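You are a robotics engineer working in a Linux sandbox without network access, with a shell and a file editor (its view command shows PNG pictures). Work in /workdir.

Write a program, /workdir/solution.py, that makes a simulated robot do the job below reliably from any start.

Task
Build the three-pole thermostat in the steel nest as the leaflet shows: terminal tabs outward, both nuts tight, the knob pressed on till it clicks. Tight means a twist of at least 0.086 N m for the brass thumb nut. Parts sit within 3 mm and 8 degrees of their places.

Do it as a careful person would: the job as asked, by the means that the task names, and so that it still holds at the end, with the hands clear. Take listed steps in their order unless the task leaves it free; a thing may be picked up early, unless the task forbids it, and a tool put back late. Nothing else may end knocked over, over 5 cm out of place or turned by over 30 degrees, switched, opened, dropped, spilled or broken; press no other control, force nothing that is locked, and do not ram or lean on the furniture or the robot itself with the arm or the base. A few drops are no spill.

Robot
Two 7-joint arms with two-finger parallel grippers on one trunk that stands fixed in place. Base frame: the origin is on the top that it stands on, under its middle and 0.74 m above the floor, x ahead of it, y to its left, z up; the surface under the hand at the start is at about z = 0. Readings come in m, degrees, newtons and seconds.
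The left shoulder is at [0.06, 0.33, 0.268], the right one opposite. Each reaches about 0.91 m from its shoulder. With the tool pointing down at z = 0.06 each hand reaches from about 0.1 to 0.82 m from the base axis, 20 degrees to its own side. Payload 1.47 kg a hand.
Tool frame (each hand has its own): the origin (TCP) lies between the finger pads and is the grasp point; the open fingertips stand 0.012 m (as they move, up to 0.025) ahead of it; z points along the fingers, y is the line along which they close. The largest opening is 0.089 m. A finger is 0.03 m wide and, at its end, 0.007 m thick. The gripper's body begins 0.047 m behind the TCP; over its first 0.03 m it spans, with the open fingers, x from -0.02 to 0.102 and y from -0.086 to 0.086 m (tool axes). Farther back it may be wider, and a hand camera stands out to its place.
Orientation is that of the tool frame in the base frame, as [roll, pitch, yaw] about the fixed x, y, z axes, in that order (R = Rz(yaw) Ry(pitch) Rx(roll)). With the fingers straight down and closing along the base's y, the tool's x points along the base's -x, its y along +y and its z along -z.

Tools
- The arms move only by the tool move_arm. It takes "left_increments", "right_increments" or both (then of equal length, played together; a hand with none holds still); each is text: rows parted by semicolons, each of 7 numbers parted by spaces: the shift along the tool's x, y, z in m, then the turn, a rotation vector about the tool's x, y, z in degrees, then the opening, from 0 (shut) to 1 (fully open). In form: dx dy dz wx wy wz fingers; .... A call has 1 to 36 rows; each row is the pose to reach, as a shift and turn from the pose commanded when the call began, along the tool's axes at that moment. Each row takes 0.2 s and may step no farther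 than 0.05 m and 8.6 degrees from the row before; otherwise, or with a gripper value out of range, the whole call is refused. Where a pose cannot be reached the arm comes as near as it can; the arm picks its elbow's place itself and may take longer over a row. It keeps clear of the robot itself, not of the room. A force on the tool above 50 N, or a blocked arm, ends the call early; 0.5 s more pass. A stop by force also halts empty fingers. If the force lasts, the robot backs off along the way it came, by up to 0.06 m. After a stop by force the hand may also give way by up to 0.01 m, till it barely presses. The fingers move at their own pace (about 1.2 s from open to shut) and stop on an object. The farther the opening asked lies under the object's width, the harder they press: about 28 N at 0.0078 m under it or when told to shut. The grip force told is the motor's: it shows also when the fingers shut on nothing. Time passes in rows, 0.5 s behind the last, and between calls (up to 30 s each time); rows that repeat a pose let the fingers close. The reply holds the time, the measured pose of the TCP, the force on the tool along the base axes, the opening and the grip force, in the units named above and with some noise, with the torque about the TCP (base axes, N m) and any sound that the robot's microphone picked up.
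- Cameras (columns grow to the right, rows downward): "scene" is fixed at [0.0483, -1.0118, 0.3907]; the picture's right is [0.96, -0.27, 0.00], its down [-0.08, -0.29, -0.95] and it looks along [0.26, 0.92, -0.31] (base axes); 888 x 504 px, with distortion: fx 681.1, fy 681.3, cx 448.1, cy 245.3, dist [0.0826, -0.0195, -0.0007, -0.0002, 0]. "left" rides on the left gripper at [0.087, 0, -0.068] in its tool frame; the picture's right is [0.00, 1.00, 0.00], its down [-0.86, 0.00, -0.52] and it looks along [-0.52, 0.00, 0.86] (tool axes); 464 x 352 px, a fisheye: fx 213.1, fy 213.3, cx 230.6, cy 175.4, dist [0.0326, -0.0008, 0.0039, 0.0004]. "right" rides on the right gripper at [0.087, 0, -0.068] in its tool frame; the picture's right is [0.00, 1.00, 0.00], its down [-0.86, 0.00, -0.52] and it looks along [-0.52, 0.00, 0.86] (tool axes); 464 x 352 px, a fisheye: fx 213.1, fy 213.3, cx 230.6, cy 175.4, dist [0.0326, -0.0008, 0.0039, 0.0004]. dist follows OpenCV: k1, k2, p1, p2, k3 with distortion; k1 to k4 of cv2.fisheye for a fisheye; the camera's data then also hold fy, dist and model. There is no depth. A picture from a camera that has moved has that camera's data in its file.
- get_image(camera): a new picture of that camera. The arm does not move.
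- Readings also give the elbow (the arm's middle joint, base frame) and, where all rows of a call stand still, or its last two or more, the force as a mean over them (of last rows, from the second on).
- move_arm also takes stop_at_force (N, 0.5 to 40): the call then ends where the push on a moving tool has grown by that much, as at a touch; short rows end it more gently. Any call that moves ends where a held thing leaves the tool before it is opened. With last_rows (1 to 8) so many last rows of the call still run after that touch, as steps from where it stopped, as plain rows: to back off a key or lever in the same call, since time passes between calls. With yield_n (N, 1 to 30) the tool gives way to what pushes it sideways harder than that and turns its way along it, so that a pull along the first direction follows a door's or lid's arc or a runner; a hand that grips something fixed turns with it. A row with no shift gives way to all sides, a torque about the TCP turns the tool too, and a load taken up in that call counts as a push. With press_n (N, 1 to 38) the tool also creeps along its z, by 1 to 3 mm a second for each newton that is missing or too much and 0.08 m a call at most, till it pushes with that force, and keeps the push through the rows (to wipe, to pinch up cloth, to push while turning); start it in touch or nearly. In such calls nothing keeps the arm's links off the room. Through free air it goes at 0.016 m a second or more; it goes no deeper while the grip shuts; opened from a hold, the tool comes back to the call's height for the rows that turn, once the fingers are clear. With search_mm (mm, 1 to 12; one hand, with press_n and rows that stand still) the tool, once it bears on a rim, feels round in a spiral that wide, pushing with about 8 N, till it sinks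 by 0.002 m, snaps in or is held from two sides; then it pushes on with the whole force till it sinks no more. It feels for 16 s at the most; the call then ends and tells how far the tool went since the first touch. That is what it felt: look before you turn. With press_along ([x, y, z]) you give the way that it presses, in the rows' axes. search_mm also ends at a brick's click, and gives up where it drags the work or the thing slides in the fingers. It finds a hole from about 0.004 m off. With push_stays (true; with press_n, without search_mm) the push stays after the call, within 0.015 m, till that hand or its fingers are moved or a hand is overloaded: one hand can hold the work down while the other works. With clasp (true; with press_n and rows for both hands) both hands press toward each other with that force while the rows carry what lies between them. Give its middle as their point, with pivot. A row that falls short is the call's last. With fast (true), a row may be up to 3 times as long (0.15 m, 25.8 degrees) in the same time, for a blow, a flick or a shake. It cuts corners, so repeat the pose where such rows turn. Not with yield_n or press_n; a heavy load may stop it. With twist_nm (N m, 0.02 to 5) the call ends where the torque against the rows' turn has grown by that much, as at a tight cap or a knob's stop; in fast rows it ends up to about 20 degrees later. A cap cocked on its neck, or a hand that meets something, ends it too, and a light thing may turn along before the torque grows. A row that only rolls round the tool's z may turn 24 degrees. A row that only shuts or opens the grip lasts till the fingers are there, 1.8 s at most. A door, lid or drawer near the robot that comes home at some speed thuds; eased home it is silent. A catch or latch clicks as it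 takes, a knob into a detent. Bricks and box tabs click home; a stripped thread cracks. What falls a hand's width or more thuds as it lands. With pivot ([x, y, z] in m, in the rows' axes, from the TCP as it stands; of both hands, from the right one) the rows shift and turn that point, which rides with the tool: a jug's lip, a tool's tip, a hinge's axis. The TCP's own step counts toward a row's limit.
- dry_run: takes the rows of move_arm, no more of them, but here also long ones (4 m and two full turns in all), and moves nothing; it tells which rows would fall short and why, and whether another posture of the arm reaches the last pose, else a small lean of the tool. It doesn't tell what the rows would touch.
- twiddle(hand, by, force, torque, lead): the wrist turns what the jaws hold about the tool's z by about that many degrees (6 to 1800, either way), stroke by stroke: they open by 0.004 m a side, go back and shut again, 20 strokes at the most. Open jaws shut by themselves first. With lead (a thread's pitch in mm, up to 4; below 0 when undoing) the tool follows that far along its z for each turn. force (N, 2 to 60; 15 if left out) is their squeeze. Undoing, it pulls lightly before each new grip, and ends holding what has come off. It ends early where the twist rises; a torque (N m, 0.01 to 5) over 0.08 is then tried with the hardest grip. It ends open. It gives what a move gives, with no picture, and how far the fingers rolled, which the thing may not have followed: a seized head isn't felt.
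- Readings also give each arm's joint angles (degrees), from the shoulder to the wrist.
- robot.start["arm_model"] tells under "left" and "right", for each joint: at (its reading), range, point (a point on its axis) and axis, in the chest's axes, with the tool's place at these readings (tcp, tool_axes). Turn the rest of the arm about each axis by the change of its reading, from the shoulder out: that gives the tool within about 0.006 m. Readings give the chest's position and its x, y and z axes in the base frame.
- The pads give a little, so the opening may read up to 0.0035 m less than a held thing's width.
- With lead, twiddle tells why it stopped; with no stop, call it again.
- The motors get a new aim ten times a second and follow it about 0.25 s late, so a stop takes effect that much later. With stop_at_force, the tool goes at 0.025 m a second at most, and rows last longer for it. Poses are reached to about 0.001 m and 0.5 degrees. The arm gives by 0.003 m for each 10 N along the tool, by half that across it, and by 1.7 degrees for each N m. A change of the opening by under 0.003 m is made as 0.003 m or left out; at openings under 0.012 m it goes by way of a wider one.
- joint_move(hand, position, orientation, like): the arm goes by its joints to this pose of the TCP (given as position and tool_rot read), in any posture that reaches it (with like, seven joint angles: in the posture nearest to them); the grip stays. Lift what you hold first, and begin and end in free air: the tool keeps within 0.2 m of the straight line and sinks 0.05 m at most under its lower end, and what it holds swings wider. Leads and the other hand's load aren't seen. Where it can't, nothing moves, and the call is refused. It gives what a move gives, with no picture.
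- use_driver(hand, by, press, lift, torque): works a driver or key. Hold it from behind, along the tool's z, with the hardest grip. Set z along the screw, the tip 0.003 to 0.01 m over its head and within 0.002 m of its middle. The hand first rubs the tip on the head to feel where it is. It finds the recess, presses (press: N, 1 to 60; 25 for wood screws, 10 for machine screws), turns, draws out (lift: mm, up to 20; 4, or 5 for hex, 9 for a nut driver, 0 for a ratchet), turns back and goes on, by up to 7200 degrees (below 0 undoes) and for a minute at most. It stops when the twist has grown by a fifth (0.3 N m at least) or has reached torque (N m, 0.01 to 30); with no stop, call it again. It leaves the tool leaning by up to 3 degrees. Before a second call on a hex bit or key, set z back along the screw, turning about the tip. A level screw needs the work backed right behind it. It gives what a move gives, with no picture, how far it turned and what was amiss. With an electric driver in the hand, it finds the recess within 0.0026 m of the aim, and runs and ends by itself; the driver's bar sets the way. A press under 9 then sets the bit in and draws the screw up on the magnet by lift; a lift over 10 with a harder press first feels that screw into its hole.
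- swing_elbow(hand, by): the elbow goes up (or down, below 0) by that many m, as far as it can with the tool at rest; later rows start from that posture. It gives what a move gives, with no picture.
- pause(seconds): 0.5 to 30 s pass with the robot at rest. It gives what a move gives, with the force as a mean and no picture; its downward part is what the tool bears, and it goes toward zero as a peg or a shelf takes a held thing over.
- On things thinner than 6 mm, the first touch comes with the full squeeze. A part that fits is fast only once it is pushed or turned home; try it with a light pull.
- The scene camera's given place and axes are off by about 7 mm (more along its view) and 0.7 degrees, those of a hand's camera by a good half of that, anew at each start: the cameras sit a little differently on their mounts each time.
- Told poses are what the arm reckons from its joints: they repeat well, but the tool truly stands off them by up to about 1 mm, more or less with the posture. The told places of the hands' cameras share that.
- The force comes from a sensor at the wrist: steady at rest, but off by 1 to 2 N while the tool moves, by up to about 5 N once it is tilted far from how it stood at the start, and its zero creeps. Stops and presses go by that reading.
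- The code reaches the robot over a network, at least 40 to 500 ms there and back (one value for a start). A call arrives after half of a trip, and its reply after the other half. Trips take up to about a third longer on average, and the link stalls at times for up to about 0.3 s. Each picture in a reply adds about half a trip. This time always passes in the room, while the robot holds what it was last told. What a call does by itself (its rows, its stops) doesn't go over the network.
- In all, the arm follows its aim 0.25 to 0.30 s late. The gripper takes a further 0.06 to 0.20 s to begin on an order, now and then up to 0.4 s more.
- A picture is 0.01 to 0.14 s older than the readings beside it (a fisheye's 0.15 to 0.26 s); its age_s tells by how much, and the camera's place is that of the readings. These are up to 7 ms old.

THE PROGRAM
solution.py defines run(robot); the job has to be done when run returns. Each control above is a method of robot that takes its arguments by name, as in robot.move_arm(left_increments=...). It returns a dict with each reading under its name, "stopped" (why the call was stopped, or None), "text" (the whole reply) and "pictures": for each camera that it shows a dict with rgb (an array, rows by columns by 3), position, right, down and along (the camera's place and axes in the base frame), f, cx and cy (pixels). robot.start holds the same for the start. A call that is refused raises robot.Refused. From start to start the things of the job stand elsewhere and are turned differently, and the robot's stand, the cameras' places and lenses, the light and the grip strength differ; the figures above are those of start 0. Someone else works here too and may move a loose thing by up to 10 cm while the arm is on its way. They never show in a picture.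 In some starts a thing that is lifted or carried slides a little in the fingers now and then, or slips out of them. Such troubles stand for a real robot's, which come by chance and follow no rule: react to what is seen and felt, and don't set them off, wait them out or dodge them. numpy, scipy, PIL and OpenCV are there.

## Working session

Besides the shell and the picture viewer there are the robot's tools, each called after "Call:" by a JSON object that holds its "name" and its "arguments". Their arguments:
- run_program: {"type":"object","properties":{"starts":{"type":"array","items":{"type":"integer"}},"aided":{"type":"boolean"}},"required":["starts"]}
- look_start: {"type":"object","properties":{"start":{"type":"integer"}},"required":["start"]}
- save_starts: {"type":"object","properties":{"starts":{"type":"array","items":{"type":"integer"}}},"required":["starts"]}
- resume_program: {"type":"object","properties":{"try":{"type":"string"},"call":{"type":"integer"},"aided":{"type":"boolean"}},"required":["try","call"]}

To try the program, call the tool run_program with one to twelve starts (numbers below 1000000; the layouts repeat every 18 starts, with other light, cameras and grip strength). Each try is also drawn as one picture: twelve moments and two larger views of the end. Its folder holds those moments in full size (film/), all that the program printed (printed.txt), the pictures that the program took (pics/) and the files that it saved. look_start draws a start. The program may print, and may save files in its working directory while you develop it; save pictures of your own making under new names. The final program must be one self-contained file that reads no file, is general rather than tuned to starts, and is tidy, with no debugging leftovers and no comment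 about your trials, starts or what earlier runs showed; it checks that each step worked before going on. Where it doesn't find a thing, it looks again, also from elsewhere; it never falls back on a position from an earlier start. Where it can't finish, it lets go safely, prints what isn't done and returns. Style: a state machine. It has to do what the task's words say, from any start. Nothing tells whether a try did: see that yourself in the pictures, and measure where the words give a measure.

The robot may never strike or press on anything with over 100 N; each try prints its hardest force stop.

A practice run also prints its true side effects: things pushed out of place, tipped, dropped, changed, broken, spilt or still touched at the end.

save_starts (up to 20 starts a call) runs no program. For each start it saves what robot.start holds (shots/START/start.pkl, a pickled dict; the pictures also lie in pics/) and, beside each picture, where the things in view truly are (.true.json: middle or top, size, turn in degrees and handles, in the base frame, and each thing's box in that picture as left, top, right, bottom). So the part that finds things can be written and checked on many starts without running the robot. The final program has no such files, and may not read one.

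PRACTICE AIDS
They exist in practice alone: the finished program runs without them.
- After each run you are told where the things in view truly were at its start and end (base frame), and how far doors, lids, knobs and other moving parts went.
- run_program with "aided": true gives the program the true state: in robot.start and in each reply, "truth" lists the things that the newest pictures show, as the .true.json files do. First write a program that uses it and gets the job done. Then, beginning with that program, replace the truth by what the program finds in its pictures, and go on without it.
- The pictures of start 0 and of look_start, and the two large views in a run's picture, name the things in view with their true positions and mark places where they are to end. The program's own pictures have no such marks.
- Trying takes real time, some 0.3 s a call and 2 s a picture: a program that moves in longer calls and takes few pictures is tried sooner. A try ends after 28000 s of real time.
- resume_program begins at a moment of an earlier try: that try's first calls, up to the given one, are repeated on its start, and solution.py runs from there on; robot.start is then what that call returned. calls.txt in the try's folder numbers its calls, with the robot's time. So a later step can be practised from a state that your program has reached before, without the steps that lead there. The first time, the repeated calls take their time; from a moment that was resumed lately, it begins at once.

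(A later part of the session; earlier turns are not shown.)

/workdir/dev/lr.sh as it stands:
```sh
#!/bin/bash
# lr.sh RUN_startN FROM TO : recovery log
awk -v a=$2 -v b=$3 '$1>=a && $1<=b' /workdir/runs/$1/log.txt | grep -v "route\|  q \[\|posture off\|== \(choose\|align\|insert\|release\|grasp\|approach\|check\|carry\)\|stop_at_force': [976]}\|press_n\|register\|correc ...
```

```bash
cd /workdir/dev; W=170 ./lr.sh 026_start0 326 700 | grep -v "go_on\|width 1[04]\|== search\|== inspect\|== recover\|== set_down"
```

```text
054(130) 055(132) 056(135)  337  886.1 studied nut(453,-103,-0|0.79) 3 ('term(450,-113,92|0.90)', 86.0, ([ 450.31, -104.18,    4.44]))
 337  886.1 plan right term*(450,-113,92|0.90) (9.4, 0, 0.0, 0.0) 18.40 cost 114.71 None [ 489.11 -192.82    0.9    -4.17   10.32   46.48]
057(143)  341  902.6 lies [ 0.14  0.78 -0.    0.    0.    0.77] 0.63 34
 351  932.6       ~ move_arm {'stop_at_force': 5} z 60.2 F [-0.5, 0.1, -0.3] w 10.0 ['the right forearm leant on something, up to 56 N', 'hardest press of base, trunk or 
 351  932.6 TROUBLE the place for the terminal is not free
 352  934.2       ~ move_arm {} z 60.3 F [-0.4, 0.0, -0.3] w 10.0 ['the right forearm leant on something, up to 14 N', 'hardest press of base, trunk or arm so far: 76 N']
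 353  936.1       ~ move_arm {} z 83.7 F [-0.1, 0.1, -0.2] w 10.0 ['hardest press of base, trunk or arm so far: 76 N']
 354  937.8       ~ move_arm {} z 84.4 F [-0.1, -0.3, -0.6] w 10.0 ['hardest press of base, trunk or arm so far: 76 N']
 355  939.4       ~ move_arm {} z 82.1 F [-0.3, -0.3, -0.3] w 10.0 ['hardest press of base, trunk or arm so far: 76 N']
 357  943.5       ~ move_arm {'stop_at_force': 5} z 60.8 F [-0.3, 0.1, -0.1] w 10.0 ['the right forearm leant on something, up to 91 N', 'hardest press of base, trunk or 
 357  943.5 TROUBLE the place for the terminal is not free
 358  945.2       ~ move_arm {} z 60.8 F [-0.2, 0.1, -0.1] w 10.0 ['the right forearm leant on something, up to 20 N', 'hardest press of base, trunk or arm so far: 90 N']
 359  947.1       ~ move_arm {} z 83.7 F [-0.5, -0.2, -0.4] w 10.0 ['the right forearm leant on something, up to 18 N', 'hardest press of base, trunk or arm so far: 90 N'
 360  948.7       ~ move_arm {} z 84.3 F [-0.2, -0.1, -0.4] w 10.0 ['hardest press of base, trunk or arm so far: 90 N']
 361  950.3       ~ move_arm {} z 82.3 F [-0.5, 0.0, -0.4] w 10.0 ['hardest press of base, trunk or arm so far: 90 N']
 363  954.5       ~ move_arm {'stop_at_force': 5} z 60.1 F [-0.2, 0.0, -0.6] w 10.0 ['the right forearm leant on something, up to 56 N', 'hardest press of base, trunk or 
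 363  954.5 TROUBLE the place for the terminal is not free
 364  956.2       ~ move_arm {} z 60.1 F [-0.2, -0.1, -0.6] w 10.0 ['hardest press of base, trunk or arm so far: 90 N']
 365  958.0       ~ move_arm {} z 83.9 F [-0.5, 0.1, -0.3] w 10.0 ['hardest press of base, trunk or arm so far: 90 N']
 366  959.7       ~ move_arm {} z 83.7 F [-0.2, 0.0, -0.3] w 10.0 ['hardest press of base, trunk or arm so far: 90 N']
 367  961.3       ~ move_arm {} z 82.7 F [-0.4, -0.2, -0.3] w 10.0 ['hardest press of base, trunk or arm so far: 90 N']
 369  965.3       ~ move_arm {'stop_at_force': 5} z 62.1 F [-0.2, -0.3, -0.5] w 10.0 ['the right forearm leant on something, up to 56 N', 'hardest press of base, trunk or
 369  965.3 TROUBLE the place for the terminal is not free
 370  966.9       ~ move_arm {} z 62.2 F [-0.3, -0.3, -0.5] w 10.0 ['hardest press of base, trunk or arm so far: 90 N']
 372  970.0       ~ move_arm {'stop_at_force': 5} z 62.7 F [-0.4, -0.2, -0.4] w 10.0 ['the right forearm leant on something, up to 56 N', 'hardest press of base, trunk or
 373  972.1       ~ move_arm {} z 62.8 F [-0.4, -0.2, -0.4] w 18.7 ['hardest press of base, trunk or arm so far: 90 N']
 374  976.4       ~ move_arm {} z 156.8 F [-0.3, -0.1, -0.1] w 18.7 ['hardest press of base, trunk or arm so far: 90 N']
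 375  982.0       ~ move_arm {} z 285.0 F [-0.4, 0.0, -0.4] w 88.8 ['hardest press of base, trunk or arm so far: 90 N']
 376  986.4       ~ move_arm {} z 81.4 F [-0.8, 0.0, -0.4] w 88.8 ['hardest press of base, trunk or arm so far: 90 N']
058(146)  377  986.4 true tilted [('term', [475, -216, 5], 90)]
 378  996.0       ~ move_arm {} z 82.0 F [-0.2, 0.0, -0.5] w 88.8 ['hardest press of base, trunk or arm so far: 90 N']
 379  997.2       ~ move_arm {} z 81.9 F [-0.2, 0.0, -0.4] w 88.8 ['hardest press of base, trunk or arm so far: 90 N']
059(150)  381 1005.1       ~ move_arm {} z 92.7 F [-0.5, -0.1, -0.6] w 88.8 ['hardest press of base, trunk or arm so far: 90 N']
 382 1009.8       ~ move_arm {} z 115.9 F [-0.6, -0.2, -0.3] w 88.8 ['hardest press of base, trunk or arm so far: 90 N']
 383 1011.7       ~ joint_move {} z 115.3 F [-1.0, 0.0, -0.2] w 88.8 ['hardest press of base, trunk or arm so far: 90 N']
 384 1013.4       ~ move_arm {} z 82.0 F [-0.5, 0.1, -0.5] w 88.8 ['hardest press of base, trunk or arm so far: 90 N']
060(152)  385 1013.4 studied term(456,-51,0|0.00) 3 ('nut(450,-47,-170|0.33)', 98.0, ([449.29, -42.58,  30.34]))
 386 1024.3       ~ move_arm {} z 116.5 F [-0.7, 0.3, -0.4] w 88.8 ['hardest press of base, trunk or arm so far: 90 N']
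 387 1026.1       ~ move_arm {} z 66.0 F [-0.8, 0.3, -0.2] w 88.8 ['hardest press of base, trunk or arm so far: 90 N']
061(159)  389 1030.4       ~ move_arm {} z 116.1 F [-0.6, -0.3, -0.4] w 88.8 ['hardest press of base, trunk or arm so far: 90 N']
 390 1035.7       ~ move_arm {} z 69.8 F [-0.4, 0.0, -0.1] w 88.8 ['hardest press of base, trunk or arm so far: 90 N']
062(161)  392 1044.2       ~ move_arm {} z 68.9 F [-0.3, -0.1, -0.1] w 88.8 ['hardest press of base, trunk or arm so far: 90 N']
 393 1045.8       ~ move_arm {} z 65.9 F [-0.7, 0.0, -0.4] w 88.8 ['hardest press of base, trunk or arm so far: 90 N']
063(163)  394 1045.8 studied term(490,-193,0|0.00) 3 ('term(477,-206,48|0.80)', 90.0, ([ 470.2 , -212.04,    4.5 ]))
 394 1045.8 plan right term*(477,-206,48|0.80) (9.4, 0, 0.0, 0.0) 18.40 cost 133.99 None [ 490.3  -189.28    1.25   11.51  -11.92   92.36]
 395 1055.2       ~ move_arm {} z 128.1 F [-0.5, 0.0, 0.1] w 88.8 ['hardest press of base, trunk or arm so far: 90 N']
 396 1060.6       ~ move_arm {} z 105.6 F [-0.2, -0.3, -0.7] w 18.4 ['hardest press of base, trunk or arm so far: 90 N']
 397 1064.6       ~ move_arm {} z 128.2 F [-0.5, 0.1, -0.4] w 18.4 ['hardest press of base, trunk or arm so far: 90 N']
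 398 1067.1       ~ joint_move {} z 128.7 F [-0.5, -0.1, -0.2] w 18.4 ['hardest press of base, trunk or arm so far: 90 N']
 399 1069.0       ~ move_arm {} z 79.6 F [-0.3, -0.3, -0.3] w 18.4 ['hardest press of base, trunk or arm so far: 90 N']
064(170)  400 1069.0 lies [-0.19  0.28 -0.    0.    0.   -0.03] 0.83 30
 401 1071.3       ~ move_arm {} z 79.7 F [-0.3, -0.2, -0.4] w 18.4 ['hardest press of base, trunk or arm so far: 90 N']
 402 1073.1       ~ move_arm {} z 40.8 F [-0.6, 0.0, 0.0] w 18.4 ['hardest press of base, trunk or arm so far: 90 N']
 404 1077.4       ~ move_arm {} z 28.9 F [-0.3, 0.0, 0.0] w 10.0 ['hardest press of base, trunk or arm so far: 90 N']
 405 1081.0       ~ move_arm {} z 164.5 F [-0.4, 0.0, -0.2] w 10.0 ['hardest press of base, trunk or arm so far: 90 N']
 406 1086.4       ~ move_arm {} z 149.2 F [-0.7, -0.1, -0.5] w 10.0 ['hardest press of base, trunk or arm so far: 90 N']
 407 1089.4       ~ move_arm {} z 165.6 F [-0.9, -0.2, -0.4] w 10.0 ['hardest press of base, trunk or arm so far: 90 N']
 408 1092.1       ~ move_arm {} z 80.4 F [-1.0, 0.0, -0.3] w 10.0 ['hardest press of base, trunk or arm so far: 90 N']
 410 1098.4       ~ move_arm {'stop_at_force': 5} z 30.4 F [-1.0, 0.0, 0.4] w 10.0 ['hardest press of base, trunk or arm so far: 90 N', "
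 411 1100.2       ~ move_arm {} z 30.5 F [-0.7, 0.1, -0.5] w 18.7 ['hardest press of base, trunk or arm so far: 90 N']
 412 1102.9       ~ move_arm {} z 80.5 F [-0.6, 0.2, -0.2] w 18.7 ['hardest press of base, trunk or arm so far: 90 N']
 413 1104.8       ~ move_arm {} z 79.5 F [-0.8, -0.2, -0.3] w 88.8 ['hardest press of base, trunk or arm so far: 90 N']
 414 1106.4       ~ move_arm {} z 66.2 F [-0.7, 0.2, -0.5] w 88.8 ['hardest press of base, trunk or arm so far: 90 N']
065(172)  416 1111.0       ~ move_arm {} z 115.5 F [-0.7, -0.1, -0.4] w 88.8 ['hardest press of base, trunk or arm so far: 90 N']
 417 1116.5       ~ move_arm {} z 108.2 F [-0.5, 0.0, -0.5] w 88.8 ['hardest press of base, trunk or arm so far: 90 N']
 418 1121.3       ~ move_arm {} z 116.6 F [-0.7, 0.1, -0.2] w 88.8 ['hardest press of base, trunk or arm so far: 90 N']
 419 1123.2       ~ move_arm {} z 65.9 F [-0.8, -0.1, -0.2] w 88.8 ['hardest press of base, trunk or arm so far: 90 N']
066(174)  421 1127.4       ~ move_arm {} z 116.0 F [-0.4, -0.1, -0.2] w 88.8 ['hardest press of base, trunk or arm so far: 90 N']
 422 1132.7       ~ move_arm {} z 70.3 F [-0.8, 0.0, 0.0] w 88.8 ['hardest press of base, trunk or arm so far: 90 N']
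067(175)  423 1132.7 studied term(490,-192,0|0.00) 3 ('term(490,-188,90|0.84)', 2.0, ([ 489.99, -188.36,    8.56]))
 423 1132.7 plan right term(490,-188,90|0.84) (10, 12.5, 0.0, 0.0) 24 cost 53.43 0 [ 310.77 -150.31   19.88    0.01   -0.01  -89.95]
 424 1140.2       ~ move_arm {} z 75.1 F [-0.7, 0.4, -0.5] w 88.8 ['hardest press of base, trunk or arm so far: 90 N']
 425 1143.8       ~ move_arm {} z 76.0 F [-0.5, -0.1, -0.2] w 24.0 ['hardest press of base, trunk or arm so far: 90 N']
068(181)  427 1147.4       ~ move_arm {} z 76.2 F [-0.4, 0.4, 0.0] w 24.0 ['hardest press of base, trunk or arm so far: 90 N']
 428 1149.1       ~ move_arm {} z 45.6 F [-0.5, 0.4, -0.1] w 24.0 ['hardest press of base, trunk or arm so far: 90 N']
 430 1153.3       ~ move_arm {} z 37.7 F [-0.4, 0.2, 0.0] w 10.0 ['hardest press of base, trunk or arm so far: 90 N']
 431 1156.5       ~ move_arm {} z 137.9 F [-0.6, 0.1, -0.4] w 10.0 ['hardest press of base, trunk or arm so far: 90 N']
 432 1161.9       ~ move_arm {} z 143.4 F [-0.6, 0.3, -0.1] w 10.0 ['hardest press of base, trunk or arm so far: 90 N']
 433 1164.5       ~ move_arm {} z 137.8 F [-0.4, 0.2, -0.4] w 10.0 ['hardest press of base, trunk or arm so far: 90 N']
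 434 1166.8       ~ move_arm {} z 76.7 F [-0.6, 0.3, -0.4] w 10.0 ['hardest press of base, trunk or arm so far: 90 N']
069(182)  436 1169.5       ~ move_arm {} z 78.0 F [-0.8, 0.4, -0.4] w 10.0 ['hardest press of base, trunk or arm so far: 90 N']
 439 1176.1       ~ move_arm {} z 65.8 F [-0.4, 0.1, -0.5] w 10.0 ['hardest press of base, trunk or arm so far: 90 N']
 440 1177.9       ~ move_arm {} z 71.4 F [-0.4, 0.4, -0.4] w 10.0 ['hardest press of base, trunk or arm so far: 90 N']
 443 1184.0       ~ move_arm {} z 62.5 F [-0.5, 0.3, -0.4] w 10.0 ['hardest press of base, trunk or arm so far: 90 N']
 444 1185.8       ~ move_arm {} z 62.4 F [-0.6, 0.5, -0.3] w 13.2 ['hardest press of base, trunk or arm so far: 90 N']
 445 1187.5       ~ move_arm {} z 79.9 F [-0.5, 0.1, -0.6] w 13.2 ['hardest press of base, trunk or arm so far: 90 N']
 447 1191.3       ~ move_arm {} z 124.9 F [-0.2, 0.2, -0.4] w 13.2 ['hardest press of base, trunk or arm so far: 90 N']
 448 1194.4       ~ move_arm {} z 79.7 F [-0.8, 0.1, -0.4] w 88.8 ['hardest press of base, trunk or arm so far: 90 N']
 449 1196.0       ~ move_arm {} z 70.6 F [-0.9, 0.7, -0.3] w 88.8 ['hardest press of base, trunk or arm so far: 90 N']
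071(184)  451 1204.5       ~ move_arm {} z 70.1 F [-0.5, 0.3, -0.2] w 88.8 ['hardest press of base, trunk or arm so far: 90 N']
072(186)  453 1212.7       ~ move_arm {} z 89.1 F [-0.4, 0.4, -0.3] w 88.8 ['hardest press of base, trunk or arm so far: 90 N']
 454 1217.6       ~ move_arm {} z 116.2 F [-0.3, 0.3, -0.2] w 88.8 ['hardest press of base, trunk or arm so far: 90 N']
 455 1219.4       ~ move_arm {} z 70.2 F [-0.3, 0.3, -0.3] w 88.8 ['hardest press of base, trunk or arm so far: 90 N']
073(188)  456 1219.4 studied brid(443,-14,112|0.84) 3 ('brid(444,-13,113|0.89)', 1.0, ([444.39, -13.62,  18.69]))
 456 1219.4 plan right brid(444,-14,113|0.89) (14, 23, 0.0, -0.0) 28 cost 28.27 180 [ 329.78 -150.3    19.89   -0.01   -0.01   90.11]
 457 1227.7       ~ move_arm {} z 79.0 F [-0.4, 0.1, -0.2] w 88.8 ['hardest press of base, trunk or arm so far: 90 N']
 458 1232.2       ~ move_arm {} z 83.3 F [-0.6, 0.3, -0.1] w 28.1 ['hardest press of base, trunk or arm so far: 90 N']
074(194)  460 1236.6       ~ move_arm {} z 83.4 F [-0.5, 0.5, 0.0] w 28.1 ['hardest press of base, trunk or arm so far: 90 N']
 461 1238.2       ~ move_arm {} z 63.0 F [-0.5, 0.4, 0.1] w 28.1 ['hardest press of base, trunk or arm so far: 90 N']
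 463 1242.5       ~ move_arm {} z 51.6 F [-0.4, 0.4, 0.1] w 13.9 ['hardest press of base, trunk or arm so far: 90 N']
 463 1242.5 width 13.90 tool off [ 0.15  0.26  0.32  0.1   0.1  -0.12]
 464 1245.1       ~ move_arm {} z 132.7 F [-0.4, 0.4, 0.1] w 13.9 ['hardest press of base, trunk or arm so far: 90 N']
 465 1246.8       ~ move_arm {} z 132.4 F [-0.3, 0.2, 0.0] w 13.9 ['hardest press of base, trunk or arm so far: 90 N']
 465 1246.8 DROPPING bridge 1 [444.21 -26.79 132.64]
 466 1248.7       ~ move_arm {} z 132.9 F [-0.5, 0.6, -0.1] w 26.0 ['hardest press of base, trunk or arm so far: 90 N']
 467 1250.7       ~ move_arm {} z 132.8 F [-0.5, 0.6, -0.1] w 0.0 ['hardest press of base, trunk or arm so far: 90 N']
 467 1250.7 TROUBLE let go on purpose
 468 1252.5       ~ move_arm {} z 132.7 F [-0.5, 0.7, 0.0] w 4.0 ['hardest press of base, trunk or arm so far: 90 N']
 469 1254.1       ~ move_arm {} z 149.7 F [-0.7, 0.5, -0.2] w 4.0 ['hardest press of base, trunk or arm so far: 90 N']
 470 1256.9       ~ move_arm {} z 150.3 F [-0.7, 0.2, -0.2] w 88.8 ['hardest press of base, trunk or arm so far: 90 N']
075(196)  471 1256.9 true tilted [('brid', [465, -31, 19], 49)]
 472 1262.5       ~ move_arm {} z 72.4 F [-0.6, 0.5, -0.1] w 88.8 ['hardest press of base, trunk or arm so far: 90 N']
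076(199)  474 1271.8       ~ move_arm {} z 90.8 F [-0.7, 0.2, -0.1] w 88.8 ['hardest press of base, trunk or arm so far: 90 N']
 475 1276.6       ~ move_arm {} z 116.4 F [-0.4, 0.3, 0.1] w 88.8 ['hardest press of base, trunk or arm so far: 90 N']
 476 1278.5       ~ move_arm {} z 71.6 F [-0.8, 0.3, 0.1] w 88.8 ['hardest press of base, trunk or arm so far: 90 N']
077(202)  478 1282.9       ~ move_arm {} z 116.1 F [-0.6, 0.3, -0.1] w 88.8 ['hardest press of base, trunk or arm so far: 90 N']
 479 1288.2       ~ move_arm {} z 75.7 F [-0.5, 0.1, 0.0] w 88.8 ['hardest press of base, trunk or arm so far: 90 N']
078(204)  480 1288.2 studied brid(466,-32,0|0.00) 3 ('brid(454,-36,116|0.74)', 50.0, ([464.23, -30.6 ,  17.64]))
 481 1298.1       ~ move_arm {} z 70.7 F [-0.8, 0.5, -0.3] w 88.8 ['hardest press of base, trunk or arm so far: 90 N']
079(211)  483 1306.7       ~ move_arm {} z 69.6 F [-0.9, 0.7, -0.3] w 88.8 ['hardest press of base, trunk or arm so far: 90 N']
080(214)  485 1315.2       ~ move_arm {} z 87.2 F [-0.5, 0.6, -0.1] w 88.8 ['hardest press of base, trunk or arm so far: 90 N']
 486 1320.0       ~ move_arm {} z 116.3 F [-0.6, 0.2, 0.0] w 88.8 ['hardest press of base, trunk or arm so far: 90 N']
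 487 1321.9       ~ move_arm {} z 69.9 F [-0.5, 0.1, -0.1] w 88.8 ['hardest press of base, trunk or arm so far: 90 N']
081(216)  488 1321.9 studied brid(403,65,121|0.81) 3 ('brid(403,64,121|0.85)', 1.0, ([403.25,  64.53,  18.71]))
 488 1321.9 plan right brid(424,26,117|0.88) (14, 23, 0.0, -0.0) 28 cost 26.00 180 [ 329.78 -150.3    19.89   -0.01   -0.01   90.11]
 489 1330.2       ~ move_arm {} z 79.9 F [-0.7, 0.2, -0.2] w 88.8 ['hardest press of base, trunk or arm so far: 90 N']
< truncated lines 127-171 >
...]
 548 1470.1       ~ move_arm {} z 127.9 F [-0.8, 0.5, 0.4] w 20.8 ['hardest press of base, trunk or arm so far: 90 N']
 549 1475.0       ~ move_arm {} z 128.3 F [-1.2, 0.6, -0.4] w 88.8 ['hardest press of base, trunk or arm so far: 90 N']
 550 1476.8       ~ move_arm {} z 66.1 F [-1.1, 0.2, 0.0] w 88.8 ['hardest press of base, trunk or arm so far: 90 N']
089(234)  552 1481.3       ~ move_arm {} z 116.1 F [-1.2, 0.5, -0.2] w 88.8 ['hardest press of base, trunk or arm so far: 90 N']
 553 1486.7       ~ move_arm {} z 107.3 F [-0.7, 0.6, -0.1] w 88.8 ['hardest press of base, trunk or arm so far: 90 N']
 554 1491.6       ~ move_arm {} z 115.4 F [-0.7, 0.5, 0.0] w 88.8 ['hardest press of base, trunk or arm so far: 90 N']
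 555 1493.4       ~ move_arm {} z 66.3 F [-0.5, 0.3, 0.0] w 88.8 ['hardest press of base, trunk or arm so far: 90 N']
090(236)  557 1498.0       ~ move_arm {} z 115.7 F [-0.7, 0.5, -0.1] w 88.8 ['hardest press of base, trunk or arm so far: 90 N']
 558 1503.3       ~ move_arm {} z 70.6 F [-0.8, 0.2, 0.0] w 88.8 ['hardest press of base, trunk or arm so far: 90 N']
091(238)  559 1503.3 studied brid(490,-192,0|0.00) 3 ('brid(489,-192,115|0.84)', 1.0, ([ 489.6 , -192.22,   14.92]))
 559 1503.3 plan right brid(490,-192,115|0.84) (14, 23, 0.0, 5.0) 28 cost 34.59 180 [ 329.69 -131.39   19.81   -0.01   -0.     89.98]
 560 1510.3       ~ move_arm {} z 75.6 F [-1.1, 0.3, -0.1] w 88.8 ['hardest press of base, trunk or arm so far: 90 N']
 561 1513.2       ~ move_arm {} z 79.5 F [-1.0, 0.3, 0.1] w 28.1 ['hardest press of base, trunk or arm so far: 90 N']
092(243)  563 1517.1       ~ move_arm {} z 79.4 F [-1.0, 0.5, 0.0] w 28.1 ['hardest press of base, trunk or arm so far: 90 N']
 564 1518.7       ~ move_arm {} z 58.6 F [-0.8, 0.1, -0.1] w 28.1 ['hardest press of base, trunk or arm so far: 90 N']
 566 1523.0       ~ move_arm {} z 47.9 F [-1.1, 0.1, -0.1] w 13.9 ['hardest press of base, trunk or arm so far: 90 N']
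 566 1523.0 width 13.90 tool off [-0.04 -0.55  0.02  0.1   0.2  -0.05]
 567 1525.2       ~ move_arm {} z 110.3 F [-1.1, 0.2, -0.3] w 13.9 ['hardest press of base, trunk or arm so far: 90 N']
 568 1527.1       ~ move_arm {} z 109.7 F [-1.6, 0.2, 0.1] w 13.9 ['hardest press of base, trunk or arm so far: 90 N']
 568 1527.1 DROPPING bridge 3 [ 472.83 -195.59  109.91]
 569 1528.9       ~ move_arm {} z 109.9 F [-1.0, 0.3, 0.1] w 26.0 ['hardest press of base, trunk or arm so far: 90 N']
 570 1531.1       ~ move_arm {} z 109.8 F [-0.9, 0.3, 0.0] w 0.0 ['hardest press of base, trunk or arm so far: 90 N']
 570 1531.1 TROUBLE let go on purpose
 571 1533.0       ~ move_arm {} z 109.7 F [-0.9, 0.2, 0.0] w 4.0 ['hardest press of base, trunk or arm so far: 90 N']
 572 1534.8       ~ move_arm {} z 150.2 F [-1.0, 0.3, -0.1] w 4.0 ['hardest press of base, trunk or arm so far: 90 N']
 573 1537.7       ~ move_arm {} z 150.1 F [-0.9, 0.3, -0.2] w 88.8 ['hardest press of base, trunk or arm so far: 90 N']
093(244)  574 1537.7 true tilted [('brid', [471, -172, 6], 90)]
 575 1542.7       ~ move_arm {} z 67.6 F [-0.8, 0.0, 0.0] w 88.8 ['hardest press of base, trunk or arm so far: 90 N']
 576 1544.3       ~ move_arm {} z 66.5 F [-0.8, 0.1, 0.0] w 88.8 ['hardest press of base, trunk or arm so far: 90 N']
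094(246)  578 1548.4       ~ move_arm {} z 68.7 F [-0.8, 0.2, 0.0] w 88.8 ['hardest press of base, trunk or arm so far: 90 N']
 579 1553.9       ~ move_arm {} z 116.5 F [-1.2, 0.4, -0.6] w 88.8 ['hardest press of base, trunk or arm so far: 90 N']
 580 1555.8       ~ move_arm {} z 66.3 F [-0.9, 0.6, -0.3] w 88.8 ['hardest press of base, trunk or arm so far: 90 N']
095(248)  582 1560.2       ~ move_arm {} z 68.5 F [-0.9, 0.4, -0.1] w 88.8 ['hardest press of base, trunk or arm so far: 90 N']
 583 1564.8       ~ move_arm {} z 115.9 F [-0.5, 0.3, 0.2] w 88.8 ['hardest press of base, trunk or arm so far: 90 N']
 584 1566.7       ~ move_arm {} z 66.5 F [-0.9, 0.1, 0.1] w 88.8 ['hardest press of base, trunk or arm so far: 90 N']
096(250)  585 1566.7 studied brid(470,-176,103|0.75) 3 ('brid(474,-187,-76|0.87)', 89.0, ([ 470.3 , -172.33,    5.21]))
 585 1566.7 plan right brid*(474,-187,-76|0.87) (14.0, 0, 0.0, 0.0) 23.00 cost 77.31 None [ 490.48 -191.32    0.13    1.3     0.74 -120.79]
 586 1577.4       ~ move_arm {} z 128.0 F [-0.8, 0.5, 0.1] w 88.8 ['hardest press of base, trunk or arm so far: 90 N']
 587 1582.9       ~ move_arm {} z 133.4 F [-1.3, 0.6, -0.2] w 23.2 ['hardest press of base, trunk or arm so far: 90 N']
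 588 1587.5       ~ move_arm {} z 162.9 F [-0.9, 0.6, 0.2] w 23.2 ['hardest press of base, trunk or arm so far: 90 N']
 589 1589.5       ~ move_arm {} z 79.8 F [-1.0, 0.9, 0.0] w 23.2 ['hardest press of base, trunk or arm so far: 90 N']
097(258)  590 1589.5 lies [ 0.09 -1.27 -0.   -0.    0.    0.66] 0.68 51
 591 1591.9       ~ move_arm {} z 80.1 F [-0.9, 0.7, 0.0] w 23.2 ['hardest press of base, trunk or arm so far: 90 N']
 592 1593.7       ~ move_arm {} z 43.5 F [-1.0, 0.8, 0.0] w 23.2 ['hardest press of base, trunk or arm so far: 90 N']
 594 1598.0       ~ move_arm {} z 29.3 F [-1.9, 0.3, 2.7] w 13.9 ['hardest press of base, trunk or arm so far: 90 N']
 594 1598.0 width 13.90 tool off [ 0.31  0.1  -0.41 -0.06 -0.1   0.13]
 595 1602.5       ~ move_arm {} z 230.5 F [-1.2, 0.5, 0.0] w 13.9 ['hardest press of base, trunk or arm so far: 90 N']
 596 1607.9       ~ move_arm {} z 170.3 F [-0.8, 0.4, -0.1] w 13.9 ['hardest press of base, trunk or arm so far: 90 N']
 597 1610.0       ~ move_arm {} z 172.0 F [-0.9, 0.6, 0.1] w 13.9 ['hardest press of base, trunk or arm so far: 90 N']
 598 1612.6       ~ move_arm {} z 87.5 F [-1.0, 0.5, 0.2] w 13.9 ['hardest press of base, trunk or arm so far: 90 N']
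 600 1619.0       ~ move_arm {'stop_at_force': 5} z 37.4 F [-0.7, 0.1, 0.6] w 13.9 ['hardest press of base, trunk or arm so far: 90 N', "
 601 1621.0       ~ move_arm {} z 37.3 F [-0.8, 0.2, 0.3] w 22.8 ['hardest press of base, trunk or arm so far: 90 N']
 602 1624.3       ~ move_arm {} z 130.6 F [-0.9, 0.2, 0.4] w 22.8 ['hardest press of base, trunk or arm so far: 90 N']
 603 1626.7       ~ move_arm {} z 79.8 F [-0.9, 0.0, 0.2] w 88.8 ['hardest press of base, trunk or arm so far: 90 N']
 604 1628.4       ~ move_arm {} z 65.7 F [-1.0, 0.4, 0.3] w 88.8 ['hardest press of base, trunk or arm so far: 90 N']
098(260)  606 1632.9       ~ move_arm {} z 67.7 F [-0.7, 0.3, 0.4] w 88.8 ['hardest press of base, trunk or arm so far: 90 N']
 607 1638.3       ~ move_arm {} z 89.7 F [-0.8, 0.6, 0.1] w 88.8 ['hardest press of base, trunk or arm so far: 90 N']
 608 1642.9       ~ move_arm {} z 115.4 F [-0.7, 0.2, -0.3] w 88.8 ['hardest press of base, trunk or arm so far: 90 N']
 609 1644.7       ~ move_arm {} z 65.8 F [-1.1, 0.7, 0.0] w 88.8 ['hardest press of base, trunk or arm so far: 90 N']
099(262)  611 1649.3       ~ move_arm {} z 116.1 F [-0.9, 0.3, 0.2] w 88.8 ['hardest press of base, trunk or arm so far: 90 N']
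 612 1654.5       ~ move_arm {} z 69.9 F [-0.9, 0.4, 0.3] w 88.8 ['hardest press of base, trunk or arm so far: 90 N']
100(264)  613 1654.5 studied brid(490,-192,0|0.00) 3 ('brid(490,-193,59|0.88)', 1.0, ([ 490.72, -192.83,   14.66]))
 613 1654.5 search [ 370.15 -231.09    8.  ] 160 True
 614 1688.0       ~ move_arm {} z 167.9 F [-0.7, 0.5, -0.3] w 88.8 ['hardest press of base, trunk or arm so far: 90 N']
 615 1688.0 search [ 530.48 -151.77    8.  ] 160 True
 616 1721.6       ~ move_arm {} z 167.9 F [-1.1, 0.6, 0.1] w 88.8 ['hardest press of base, trunk or arm so far: 90 N']
 617 1721.6 search [370.83 -71.09   8.  ] 160 True
 618 1755.2       ~ move_arm {} z 167.9 F [-0.9, 0.7, -0.2] w 88.8 ['hardest press of base, trunk or arm so far: 90 N']
 619 1755.2 search [ 290.15 -230.75    8.  ] 160 True
 620 1788.9       ~ move_arm {} z 168.3 F [-0.9, 0.6, -0.2] w 88.8 ['hardest press of base, trunk or arm so far: 90 N']
 621 1788.9 search [530.82 -71.77   8.  ] 160 True
 622 1823.2       ~ move_arm {} z 168.1 F [-0.9, 0.3, -0.3] w 88.8 ['hardest press of base, trunk or arm so far: 90 N']
 623 1823.2 search [290.83 -70.76   8.  ] 160 True
 624 1857.2       ~ move_arm {} z 168.4 F [-0.8, 0.5, -0.3] w 88.8 ['hardest press of base, trunk or arm so far: 90 N']
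 625 1857.2 search [ 569.47 -391.94    8.  ] 250 True
 626 1892.9       ~ move_arm {} z 258.7 F [-0.8, 0.4, -0.6] w 88.8 ['hardest press of base, trunk or arm so far: 90 N']
 627 1892.9 search [531.16   8.23   8.  ] 160 True
 628 1928.0       ~ move_arm {} z 168.5 F [-0.6, 0.5, -0.1] w 88.8 ['hardest press of base, trunk or arm so far: 90 N']
 629 1928.0 search [ 130.32 -190.08    8.  ] 160 True
 630 1964.1       ~ move_arm {} z 190.2 F [-0.6, 0.3, -0.5] w 88.8 ['hardest press of base, trunk or arm so far: 90 N']
 631 1966.0       ~ move_arm {} z 168.3 F [-0.5, 0.2, -0.5] w 88.8 ['hardest press of base, trunk or arm so far: 90 N']
 632 1967.8       ~ joint_move {} z 168.1 F [-0.4, 0.6, -0.5] w 88.8 ['hardest press of base, trunk or arm so far: 90 N']
 633 1967.8 search [ 729.46 -392.62    8.  ] 250 True
 634 2004.0       ~ move_arm {} z 284.0 F [-0.6, 0.3, -0.4] w 88.8 ['hardest press of base, trunk or arm so far: 90 N']
 635 2006.9       ~ move_arm {} z 235.1 F [-0.4, 0.4, -0.8] w 88.8 ['hardest press of base, trunk or arm so far: 90 N']
 636 2006.9 search [ 169.13 -470.24    8.  ] 250 True
 637 2042.6       ~ move_arm {} z 257.5 F [-0.3, 0.3, -0.5] w 88.8 ['hardest press of base, trunk or arm so far: 90 N']
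 638 2042.6 search [691.5   87.55   8.  ] 250 True
 639 2078.9       ~ move_arm {} z 309.6 F [0.0, 0.1, -0.4] w 88.8 ['hardest press of base, trunk or arm so far: 90 N']
 640 2083.2       ~ move_arm {} z 235.1 F [-0.2, 0.2, -0.2] w 88.8 ['hardest press of base, trunk or arm so far: 90 N']
 641 2085.3       ~ joint_move {} z 234.8 F [-0.3, 0.3, -0.1] w 88.8 ['hardest press of base, trunk or arm so far: 90 N']
 642 2085.3 search [331.84 169.07   8.  ] 160 True
 643 2119.7       ~ move_arm {} z 167.9 F [-0.6, 0.1, -0.6] w 88.8 ['hardest press of base, trunk or arm so far: 90 N']
 644 2119.7 search [ 10.83 -69.57   8.  ] 250 True
 645 2152.2       ~ move_arm {} z 211.4 F [-0.6, 0.1, -0.4] w 88.8 ['hardest press of base, trunk or arm so far: 90 N']
 646 2157.0       ~ move_arm {} z 290.3 F [-0.4, 0.2, -0.5] w 88.8 ['hardest press of base, trunk or arm so far: 90 N']
 647 2158.6       ~ move_arm {} z 257.9 F [-0.5, 0.5, -0.6] w 88.8 ['hardest press of base, trunk or arm so far: 90 N']
 648 2158.6 search [172.02 209.75   8.  ] 160 True
 649 2194.7       ~ move_arm {} z 299.7 F [-0.5, 0.3, -0.2] w 88.8 ['hardest press of base, trunk or arm so far: 90 N']
 650 2196.5       ~ move_arm {} z 300.7 F [-0.6, 0.7, -0.3] w 88.8 ['hardest press of base, trunk or arm so far: 90 N']
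 651 2199.1       ~ joint_move {} z 299.9 F [-0.7, 0.5, -0.3] w 88.8 ['hardest press of base, trunk or arm so far: 90 N']
 652 2204.7       ~ move_arm {} z 199.2 F [-0.2, 0.6, 0.2] w 88.8 ['hardest press of base, trunk or arm so far: 90 N']
 653 2207.2       ~ move_arm {} z 167.7 F [-0.2, 0.4, 0.1] w 88.8 ['hardest press of base, trunk or arm so far: 90 N']
 654 2209.5       ~ joint_move {} z 167.7 F [-0.3, 0.7, 0.1] w 88.8 ['hardest press of base, trunk or arm so far: 90 N']
 655 2209.5 search [ 448.11 -711.43    8.  ] 250 True
 656 2245.6       ~ move_arm {} z 285.2 F [-0.2, 0.6, 0.1] w 88.8 ['hardest press of base, trunk or arm so far: 90 N']
 657 2248.1       ~ move_arm {} z 300.4 F [-0.4, 0.4, 0.1] w 88.8 ['hardest press of base, trunk or arm so far: 90 N']
 658 2250.8       ~ joint_move {} z 299.4 F [-0.4, 0.6, -0.1] w 88.8 ['hardest press of base, trunk or arm so far: 90 N']
 659 2254.3       ~ move_arm {} z 257.7 F [-0.4, 0.2, -0.6] w 88.8 ['hardest press of base, trunk or arm so far: 90 N']
 660 2254.3 search [452.69 368.56   8.  ] 250 True
 661 2288.4       ~ move_arm {} z 300.6 F [-0.8, 0.1, -0.4] w 88.8 ['hardest press of base, trunk or arm so far: 90 N']
 662 2292.2       ~ move_arm {} z 258.0 F [-0.4, 0.6, 0.4] w 88.8 ['hardest press of base, trunk or arm so far: 90 N']
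 663 2294.1       ~ joint_move {} z 257.9 F [-0.5, 0.7, 0.2] w 88.8 ['hardest press of base, trunk or arm so far: 90 N']
 664 2294.1 search [132.36 289.92   8.  ] 250 True
 665 2328.0       ~ move_arm {} z 243.3 F [-0.6, 0.3, 0.5] w 88.8 ['hardest press of base, trunk or arm so far: 90 N']
 666 2328.0 search [ 687.94 -752.45    8.  ] 250 True
 667 2361.9       ~ move_arm {} z 300.5 F [-0.4, 0.8, 0.1] w 88.8 ['hardest press of base, trunk or arm so far: 90 N']
 668 2363.8       ~ joint_move {} z 300.1 F [0.0, 0.7, 0.0] w 88.8 ['hardest press of base, trunk or arm so far: 90 N']
 669 2368.4       ~ move_arm {} z 234.0 F [-0.5, 0.4, -0.6] w 88.8 ['hardest press of base, trunk or arm so far: 90 N']
 670 2368.4 search [ 52.19 250.26   8.  ] 250 True
 671 2403.6       ~ move_arm {} z 300.0 F [-1.0, 0.3, -0.6] w 88.8 ['hardest press of base, trunk or arm so far: 90 N']
 672 2409.2       ~ move_arm {} z 243.1 F [-0.6, 0.7, 0.1] w 88.8 ['hardest press of base, trunk or arm so far: 90 N']
 673 2410.3       ~ move_arm {} z 243.1 F [-0.7, 0.6, 0.0] w 88.8 ['hardest press of base, trunk or arm so far: 90 N']
 674 2412.7       ~ joint_move {} z 242.9 F [-0.2, 0.1, 0.2] w 88.8 ['hardest press of base, trunk or arm so far: 90 N']
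 675 2412.7 search [132.7  369.92   8.  ] 250 True
 676 2446.4       ~ move_arm {} z 243.5 F [-0.7, 0.2, 0.0] w 88.8 ['hardest press of base, trunk or arm so far: 90 N']
 677 2448.3       ~ joint_move {} z 243.5 F [-0.3, 0.2, 0.3] w 88.8 ['hardest press of base, trunk or arm so far: 90 N']
 678 2448.3 search [732.86 407.37   8.  ] 250 True
 679 2483.4       ~ move_arm {} z 235.0 F [-0.4, 1.1, 0.3] w 88.8 ['hardest press of base, trunk or arm so far: 90 N']
 680 2483.4 search [   7.94 -749.56    8.  ] 250 True
 681 2518.8       ~ move_arm {} z 299.8 F [0.2, 0.9, -0.1] w 88.8 ['hardest press of base, trunk or arm so far: 90 N']
 682 2522.9       ~ move_arm {} z 257.3 F [-0.6, 0.2, -0.5] w 88.8 ['hardest press of base, trunk or arm so far: 90 N']
 683 2524.8       ~ joint_move {} z 258.0 F [-0.8, 0.5, -0.4] w 88.8 ['hardest press of base, trunk or arm so far: 90 N']
 684 2524.8 search [-27.47 330.6    8.  ] 250 True
 685 2559.7       ~ move_arm {} z 299.6 F [-1.2, 0.1, -0.5] w 88.8 ['hardest press of base, trunk or arm so far: 90 N']
 686 2564.3       ~ move_arm {} z 242.4 F [-0.4, 0.8, -0.2] w 88.8 ['hardest press of base, trunk or arm so far: 90 N']
124(2831)  687 2564.3 == give_up bridge 3
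 688 2596.7       ~ move_arm {} z 242.4 F [-0.4, 0.8, -0.1] w 88.8 ['hardest press of base, trunk or arm so far: 90 N']
 689 2598.3       ~ move_arm {} z 252.6 F [0.0, 1.1, 0.1] w 88.8 ['hardest press of base, trunk or arm so far: 90 N']
 690 2599.9       ~ move_arm {} z 252.5 F [0.0, 1.1, 0.1] w 88.8 ['hardest press of base, trunk or arm so far: 90 N']
 690 2599.9 == withdraw bridge 3
 691 2604.2       ~ move_arm {} z 300.2 F [-0.4, 0.6, 0.1] w 88.8 ['hardest press of base, trunk or arm so far: 90 N']
 691 2604.2 == report bridge 3
```

```bash
cd /workdir/dev; W=170 ./lr.sh 026_start2 70 200 | grep -v "go_on\|== search\|== inspect\|== recover\|== set_down" | head -50
```

```text
015(25) 016(27)   76  176.3 studied term(330,-1,0|0.00) 3 ('term(321,1,-93|0.72)', 88.0, ([329.91,   0.69,   4.16]))
017(35) 018(38) 019(40)   88  211.1 studied term(284,-30,-79|0.81) 3 ('term(285,-31,-80|0.86)', 1.0, ([285.4 , -30.53,  12.  ]))
020(48) 021(51) 022(55)  100  248.1 studied term(383,-52,0|0.00) 3 ('term(375,-58,-93|0.82)', 96.0, ([365.81, -57.42,  20.95]))
023(63) 024(67) 025(71)  112  289.5 studied term(239,-35,-79|0.80) 3 ('term(239,-33,-74|0.79)', 6.0, ([238.91, -33.8 ,  12.72]))
 112  289.5 plan right term*(321,1,-93|0.72) (9.4, 0, 0.0, 0.0) 18.40 cost 107.92 None [ 493.71 -219.29    1.04  -11.88    5.11  -48.  ]
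026(303)  117  331.2 lies [ 0.03  0.1   0.    0.   -0.    0.9 ] 0.89 40
 121  339.0 width 9.90 tool off [ 0.25 -0.08 -0.15 -0.   -0.    0.11]
 128  359.6       ~ move_arm {'stop_at_force': 5} z 66.7 F [0.0, 0.0, 1.4] w 9.9 ['the right forearm leant on something, up to 59 N', 'hardest press of base, trunk or arm
 128  359.6 TROUBLE the place for the terminal is not free
 129  360.9       ~ move_arm {} z 66.7 F [0.0, 0.0, 1.1] w 9.9 ['the right forearm leant on something, up to 18 N', 'hardest press of base, trunk or arm so far: 58 N']
 130  363.2       ~ move_arm {} z 124.7 F [0.1, 0.3, 1.1] w 9.9 ['the right forearm leant on something, up to 17 N', 'hardest press of base, trunk or arm so far: 58 N']
 131  364.6       ~ move_arm {} z 125.6 F [0.3, 0.0, 1.3] w 9.9 ['hardest press of base, trunk or arm so far: 58 N']
 132  366.6       ~ move_arm {} z 75.1 F [0.3, 0.0, 1.4] w 9.9 ['hardest press of base, trunk or arm so far: 58 N']
 134  372.2       ~ move_arm {'stop_at_force': 5} z 62.6 F [0.2, -0.1, 1.4] w 9.9 ['the right forearm leant on something, up to 57 N', 'hardest press of base, trunk or ar
 134  372.2 TROUBLE the place for the terminal is not free
 135  373.6       ~ move_arm {} z 62.6 F [-0.2, 0.0, 1.3] w 9.9 ['the right forearm leant on something, up to 10 N', 'hardest press of base, trunk or arm so far: 58 N']
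 136  375.7       ~ move_arm {} z 125.7 F [-0.2, -0.3, 1.2] w 9.9 ['the right forearm leant on something, up to 6 N', 'hardest press of base, trunk or arm so far: 58 N']
 137  377.1       ~ move_arm {} z 126.1 F [0.3, -0.1, 1.1] w 9.9 ['hardest press of base, trunk or arm so far: 58 N']
 138  379.1       ~ move_arm {} z 75.7 F [0.1, 0.2, 1.1] w 9.9 ['hardest press of base, trunk or arm so far: 58 N']
 140  384.7       ~ move_arm {'stop_at_force': 5} z 62.2 F [0.0, -0.2, 1.2] w 9.9 ['the right forearm leant on something, up to 56 N', 'hardest press of base, trunk or ar
 140  384.7 TROUBLE the place for the terminal is not free
 141  386.1       ~ move_arm {} z 62.1 F [0.0, -0.3, 1.0] w 9.9 ['the right forearm leant on something, up to 8 N', 'hardest press of base, trunk or arm so far: 58 N']
 142  388.2       ~ move_arm {} z 125.0 F [0.0, -0.2, 1.0] w 9.9 ['hardest press of base, trunk or arm so far: 58 N']
 143  389.6       ~ move_arm {} z 125.6 F [-0.1, -0.1, 1.4] w 9.9 ['hardest press of base, trunk or arm so far: 58 N']
 144  391.6       ~ move_arm {} z 75.6 F [0.1, 0.0, 1.3] w 9.9 ['hardest press of base, trunk or arm so far: 58 N']
 146  397.3       ~ move_arm {'stop_at_force': 5} z 61.5 F [-0.3, -0.1, 1.1] w 9.9 ['the right forearm leant on something, up to 56 N', 'hardest press of base, trunk or a
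 146  397.3 TROUBLE the place for the terminal is not free
 147  398.6       ~ move_arm {} z 61.5 F [0.0, -0.2, 1.2] w 9.9 ['hardest press of base, trunk or arm so far: 58 N']
 149  401.3       ~ move_arm {'stop_at_force': 5} z 62.3 F [0.1, 0.0, 1.2] w 9.9 ['the right forearm leant on something, up to 56 N', 'hardest press of base, trunk or arm
 150  403.1       ~ move_arm {} z 62.3 F [-0.1, -0.2, 1.7] w 18.7 ['hardest press of base, trunk or arm so far: 58 N']
 151  406.7       ~ move_arm {} z 221.8 F [0.0, 0.2, 1.2] w 18.7 ['hardest press of base, trunk or arm so far: 58 N']
 152  412.7       ~ move_arm {} z 91.7 F [-0.3, -0.4, 0.3] w 88.4 ['hardest press of base, trunk or arm so far: 58 N']
 153  415.5       ~ move_arm {} z 128.3 F [0.3, 0.1, 0.1] w 88.4 ['hardest press of base, trunk or arm so far: 58 N']
 154  417.0       ~ move_arm {} z 70.3 F [0.7, 0.0, 0.2] w 88.4 ['hardest press of base, trunk or arm so far: 58 N']
027(305)  155  417.0 true tilted [('term', [469, -257, 5], 90)]
 156  425.7       ~ move_arm {} z 116.2 F [-0.2, 0.1, 0.7] w 88.4 ['hardest press of base, trunk or arm so far: 58 N']
 157  427.2       ~ move_arm {} z 70.0 F [-0.3, 0.1, 0.8] w 88.4 ['hardest press of base, trunk or arm so far: 58 N']
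028(307)  159  432.3       ~ move_arm {} z 115.7 F [-0.4, 0.2, 0.9] w 88.4 ['hardest press of base, trunk or arm so far: 58 N']
 160  437.6       ~ move_arm {} z 82.4 F [0.0, -0.3, 0.4] w 88.4 ['hardest press of base, trunk or arm so far: 58 N']
 161  442.0       ~ move_arm {} z 69.7 F [-0.3, -0.6, 0.5] w 88.4 ['hardest press of base, trunk or arm so far: 58 N']
029(310)  162  442.0 studied term(276,58,-89|0.83) 3 ('term(278,57,-89|0.91)', 3.0, ([277.28,  57.07,  12.66]))
 162  442.0 search [376.04 -17.43   8.  ] 160 True
 163  475.1       ~ move_arm {} z 168.2 F [0.0, -0.3, 0.8] w 88.4 ['hardest press of base, trunk or arm so far: 58 N']
 164  475.1 search [176.57 103.45   8.  ] 160 True
 165  508.3       ~ move_arm {} z 168.2 F [-0.2, -0.3, 0.9] w 88.4 ['hardest press of base, trunk or arm so far: 58 N']
 166  508.3 search [ 375.34 -177.42    8.  ] 160 True
 167  542.7       ~ move_arm {} z 168.3 F [-0.1, -0.3, 0.9] w 88.4 ['hardest press of base, trunk or arm so far: 58 N']
 168  542.7 search [576.22  21.69   8.  ] 250 True
 169  576.8       ~ move_arm {} z 257.5 F [-0.2, -0.5, 0.6] w 88.4 ['hardest press of base, trunk or arm so far: 58 N']
 170  576.8 search [575.87 -58.31   8.  ] 250 True
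```

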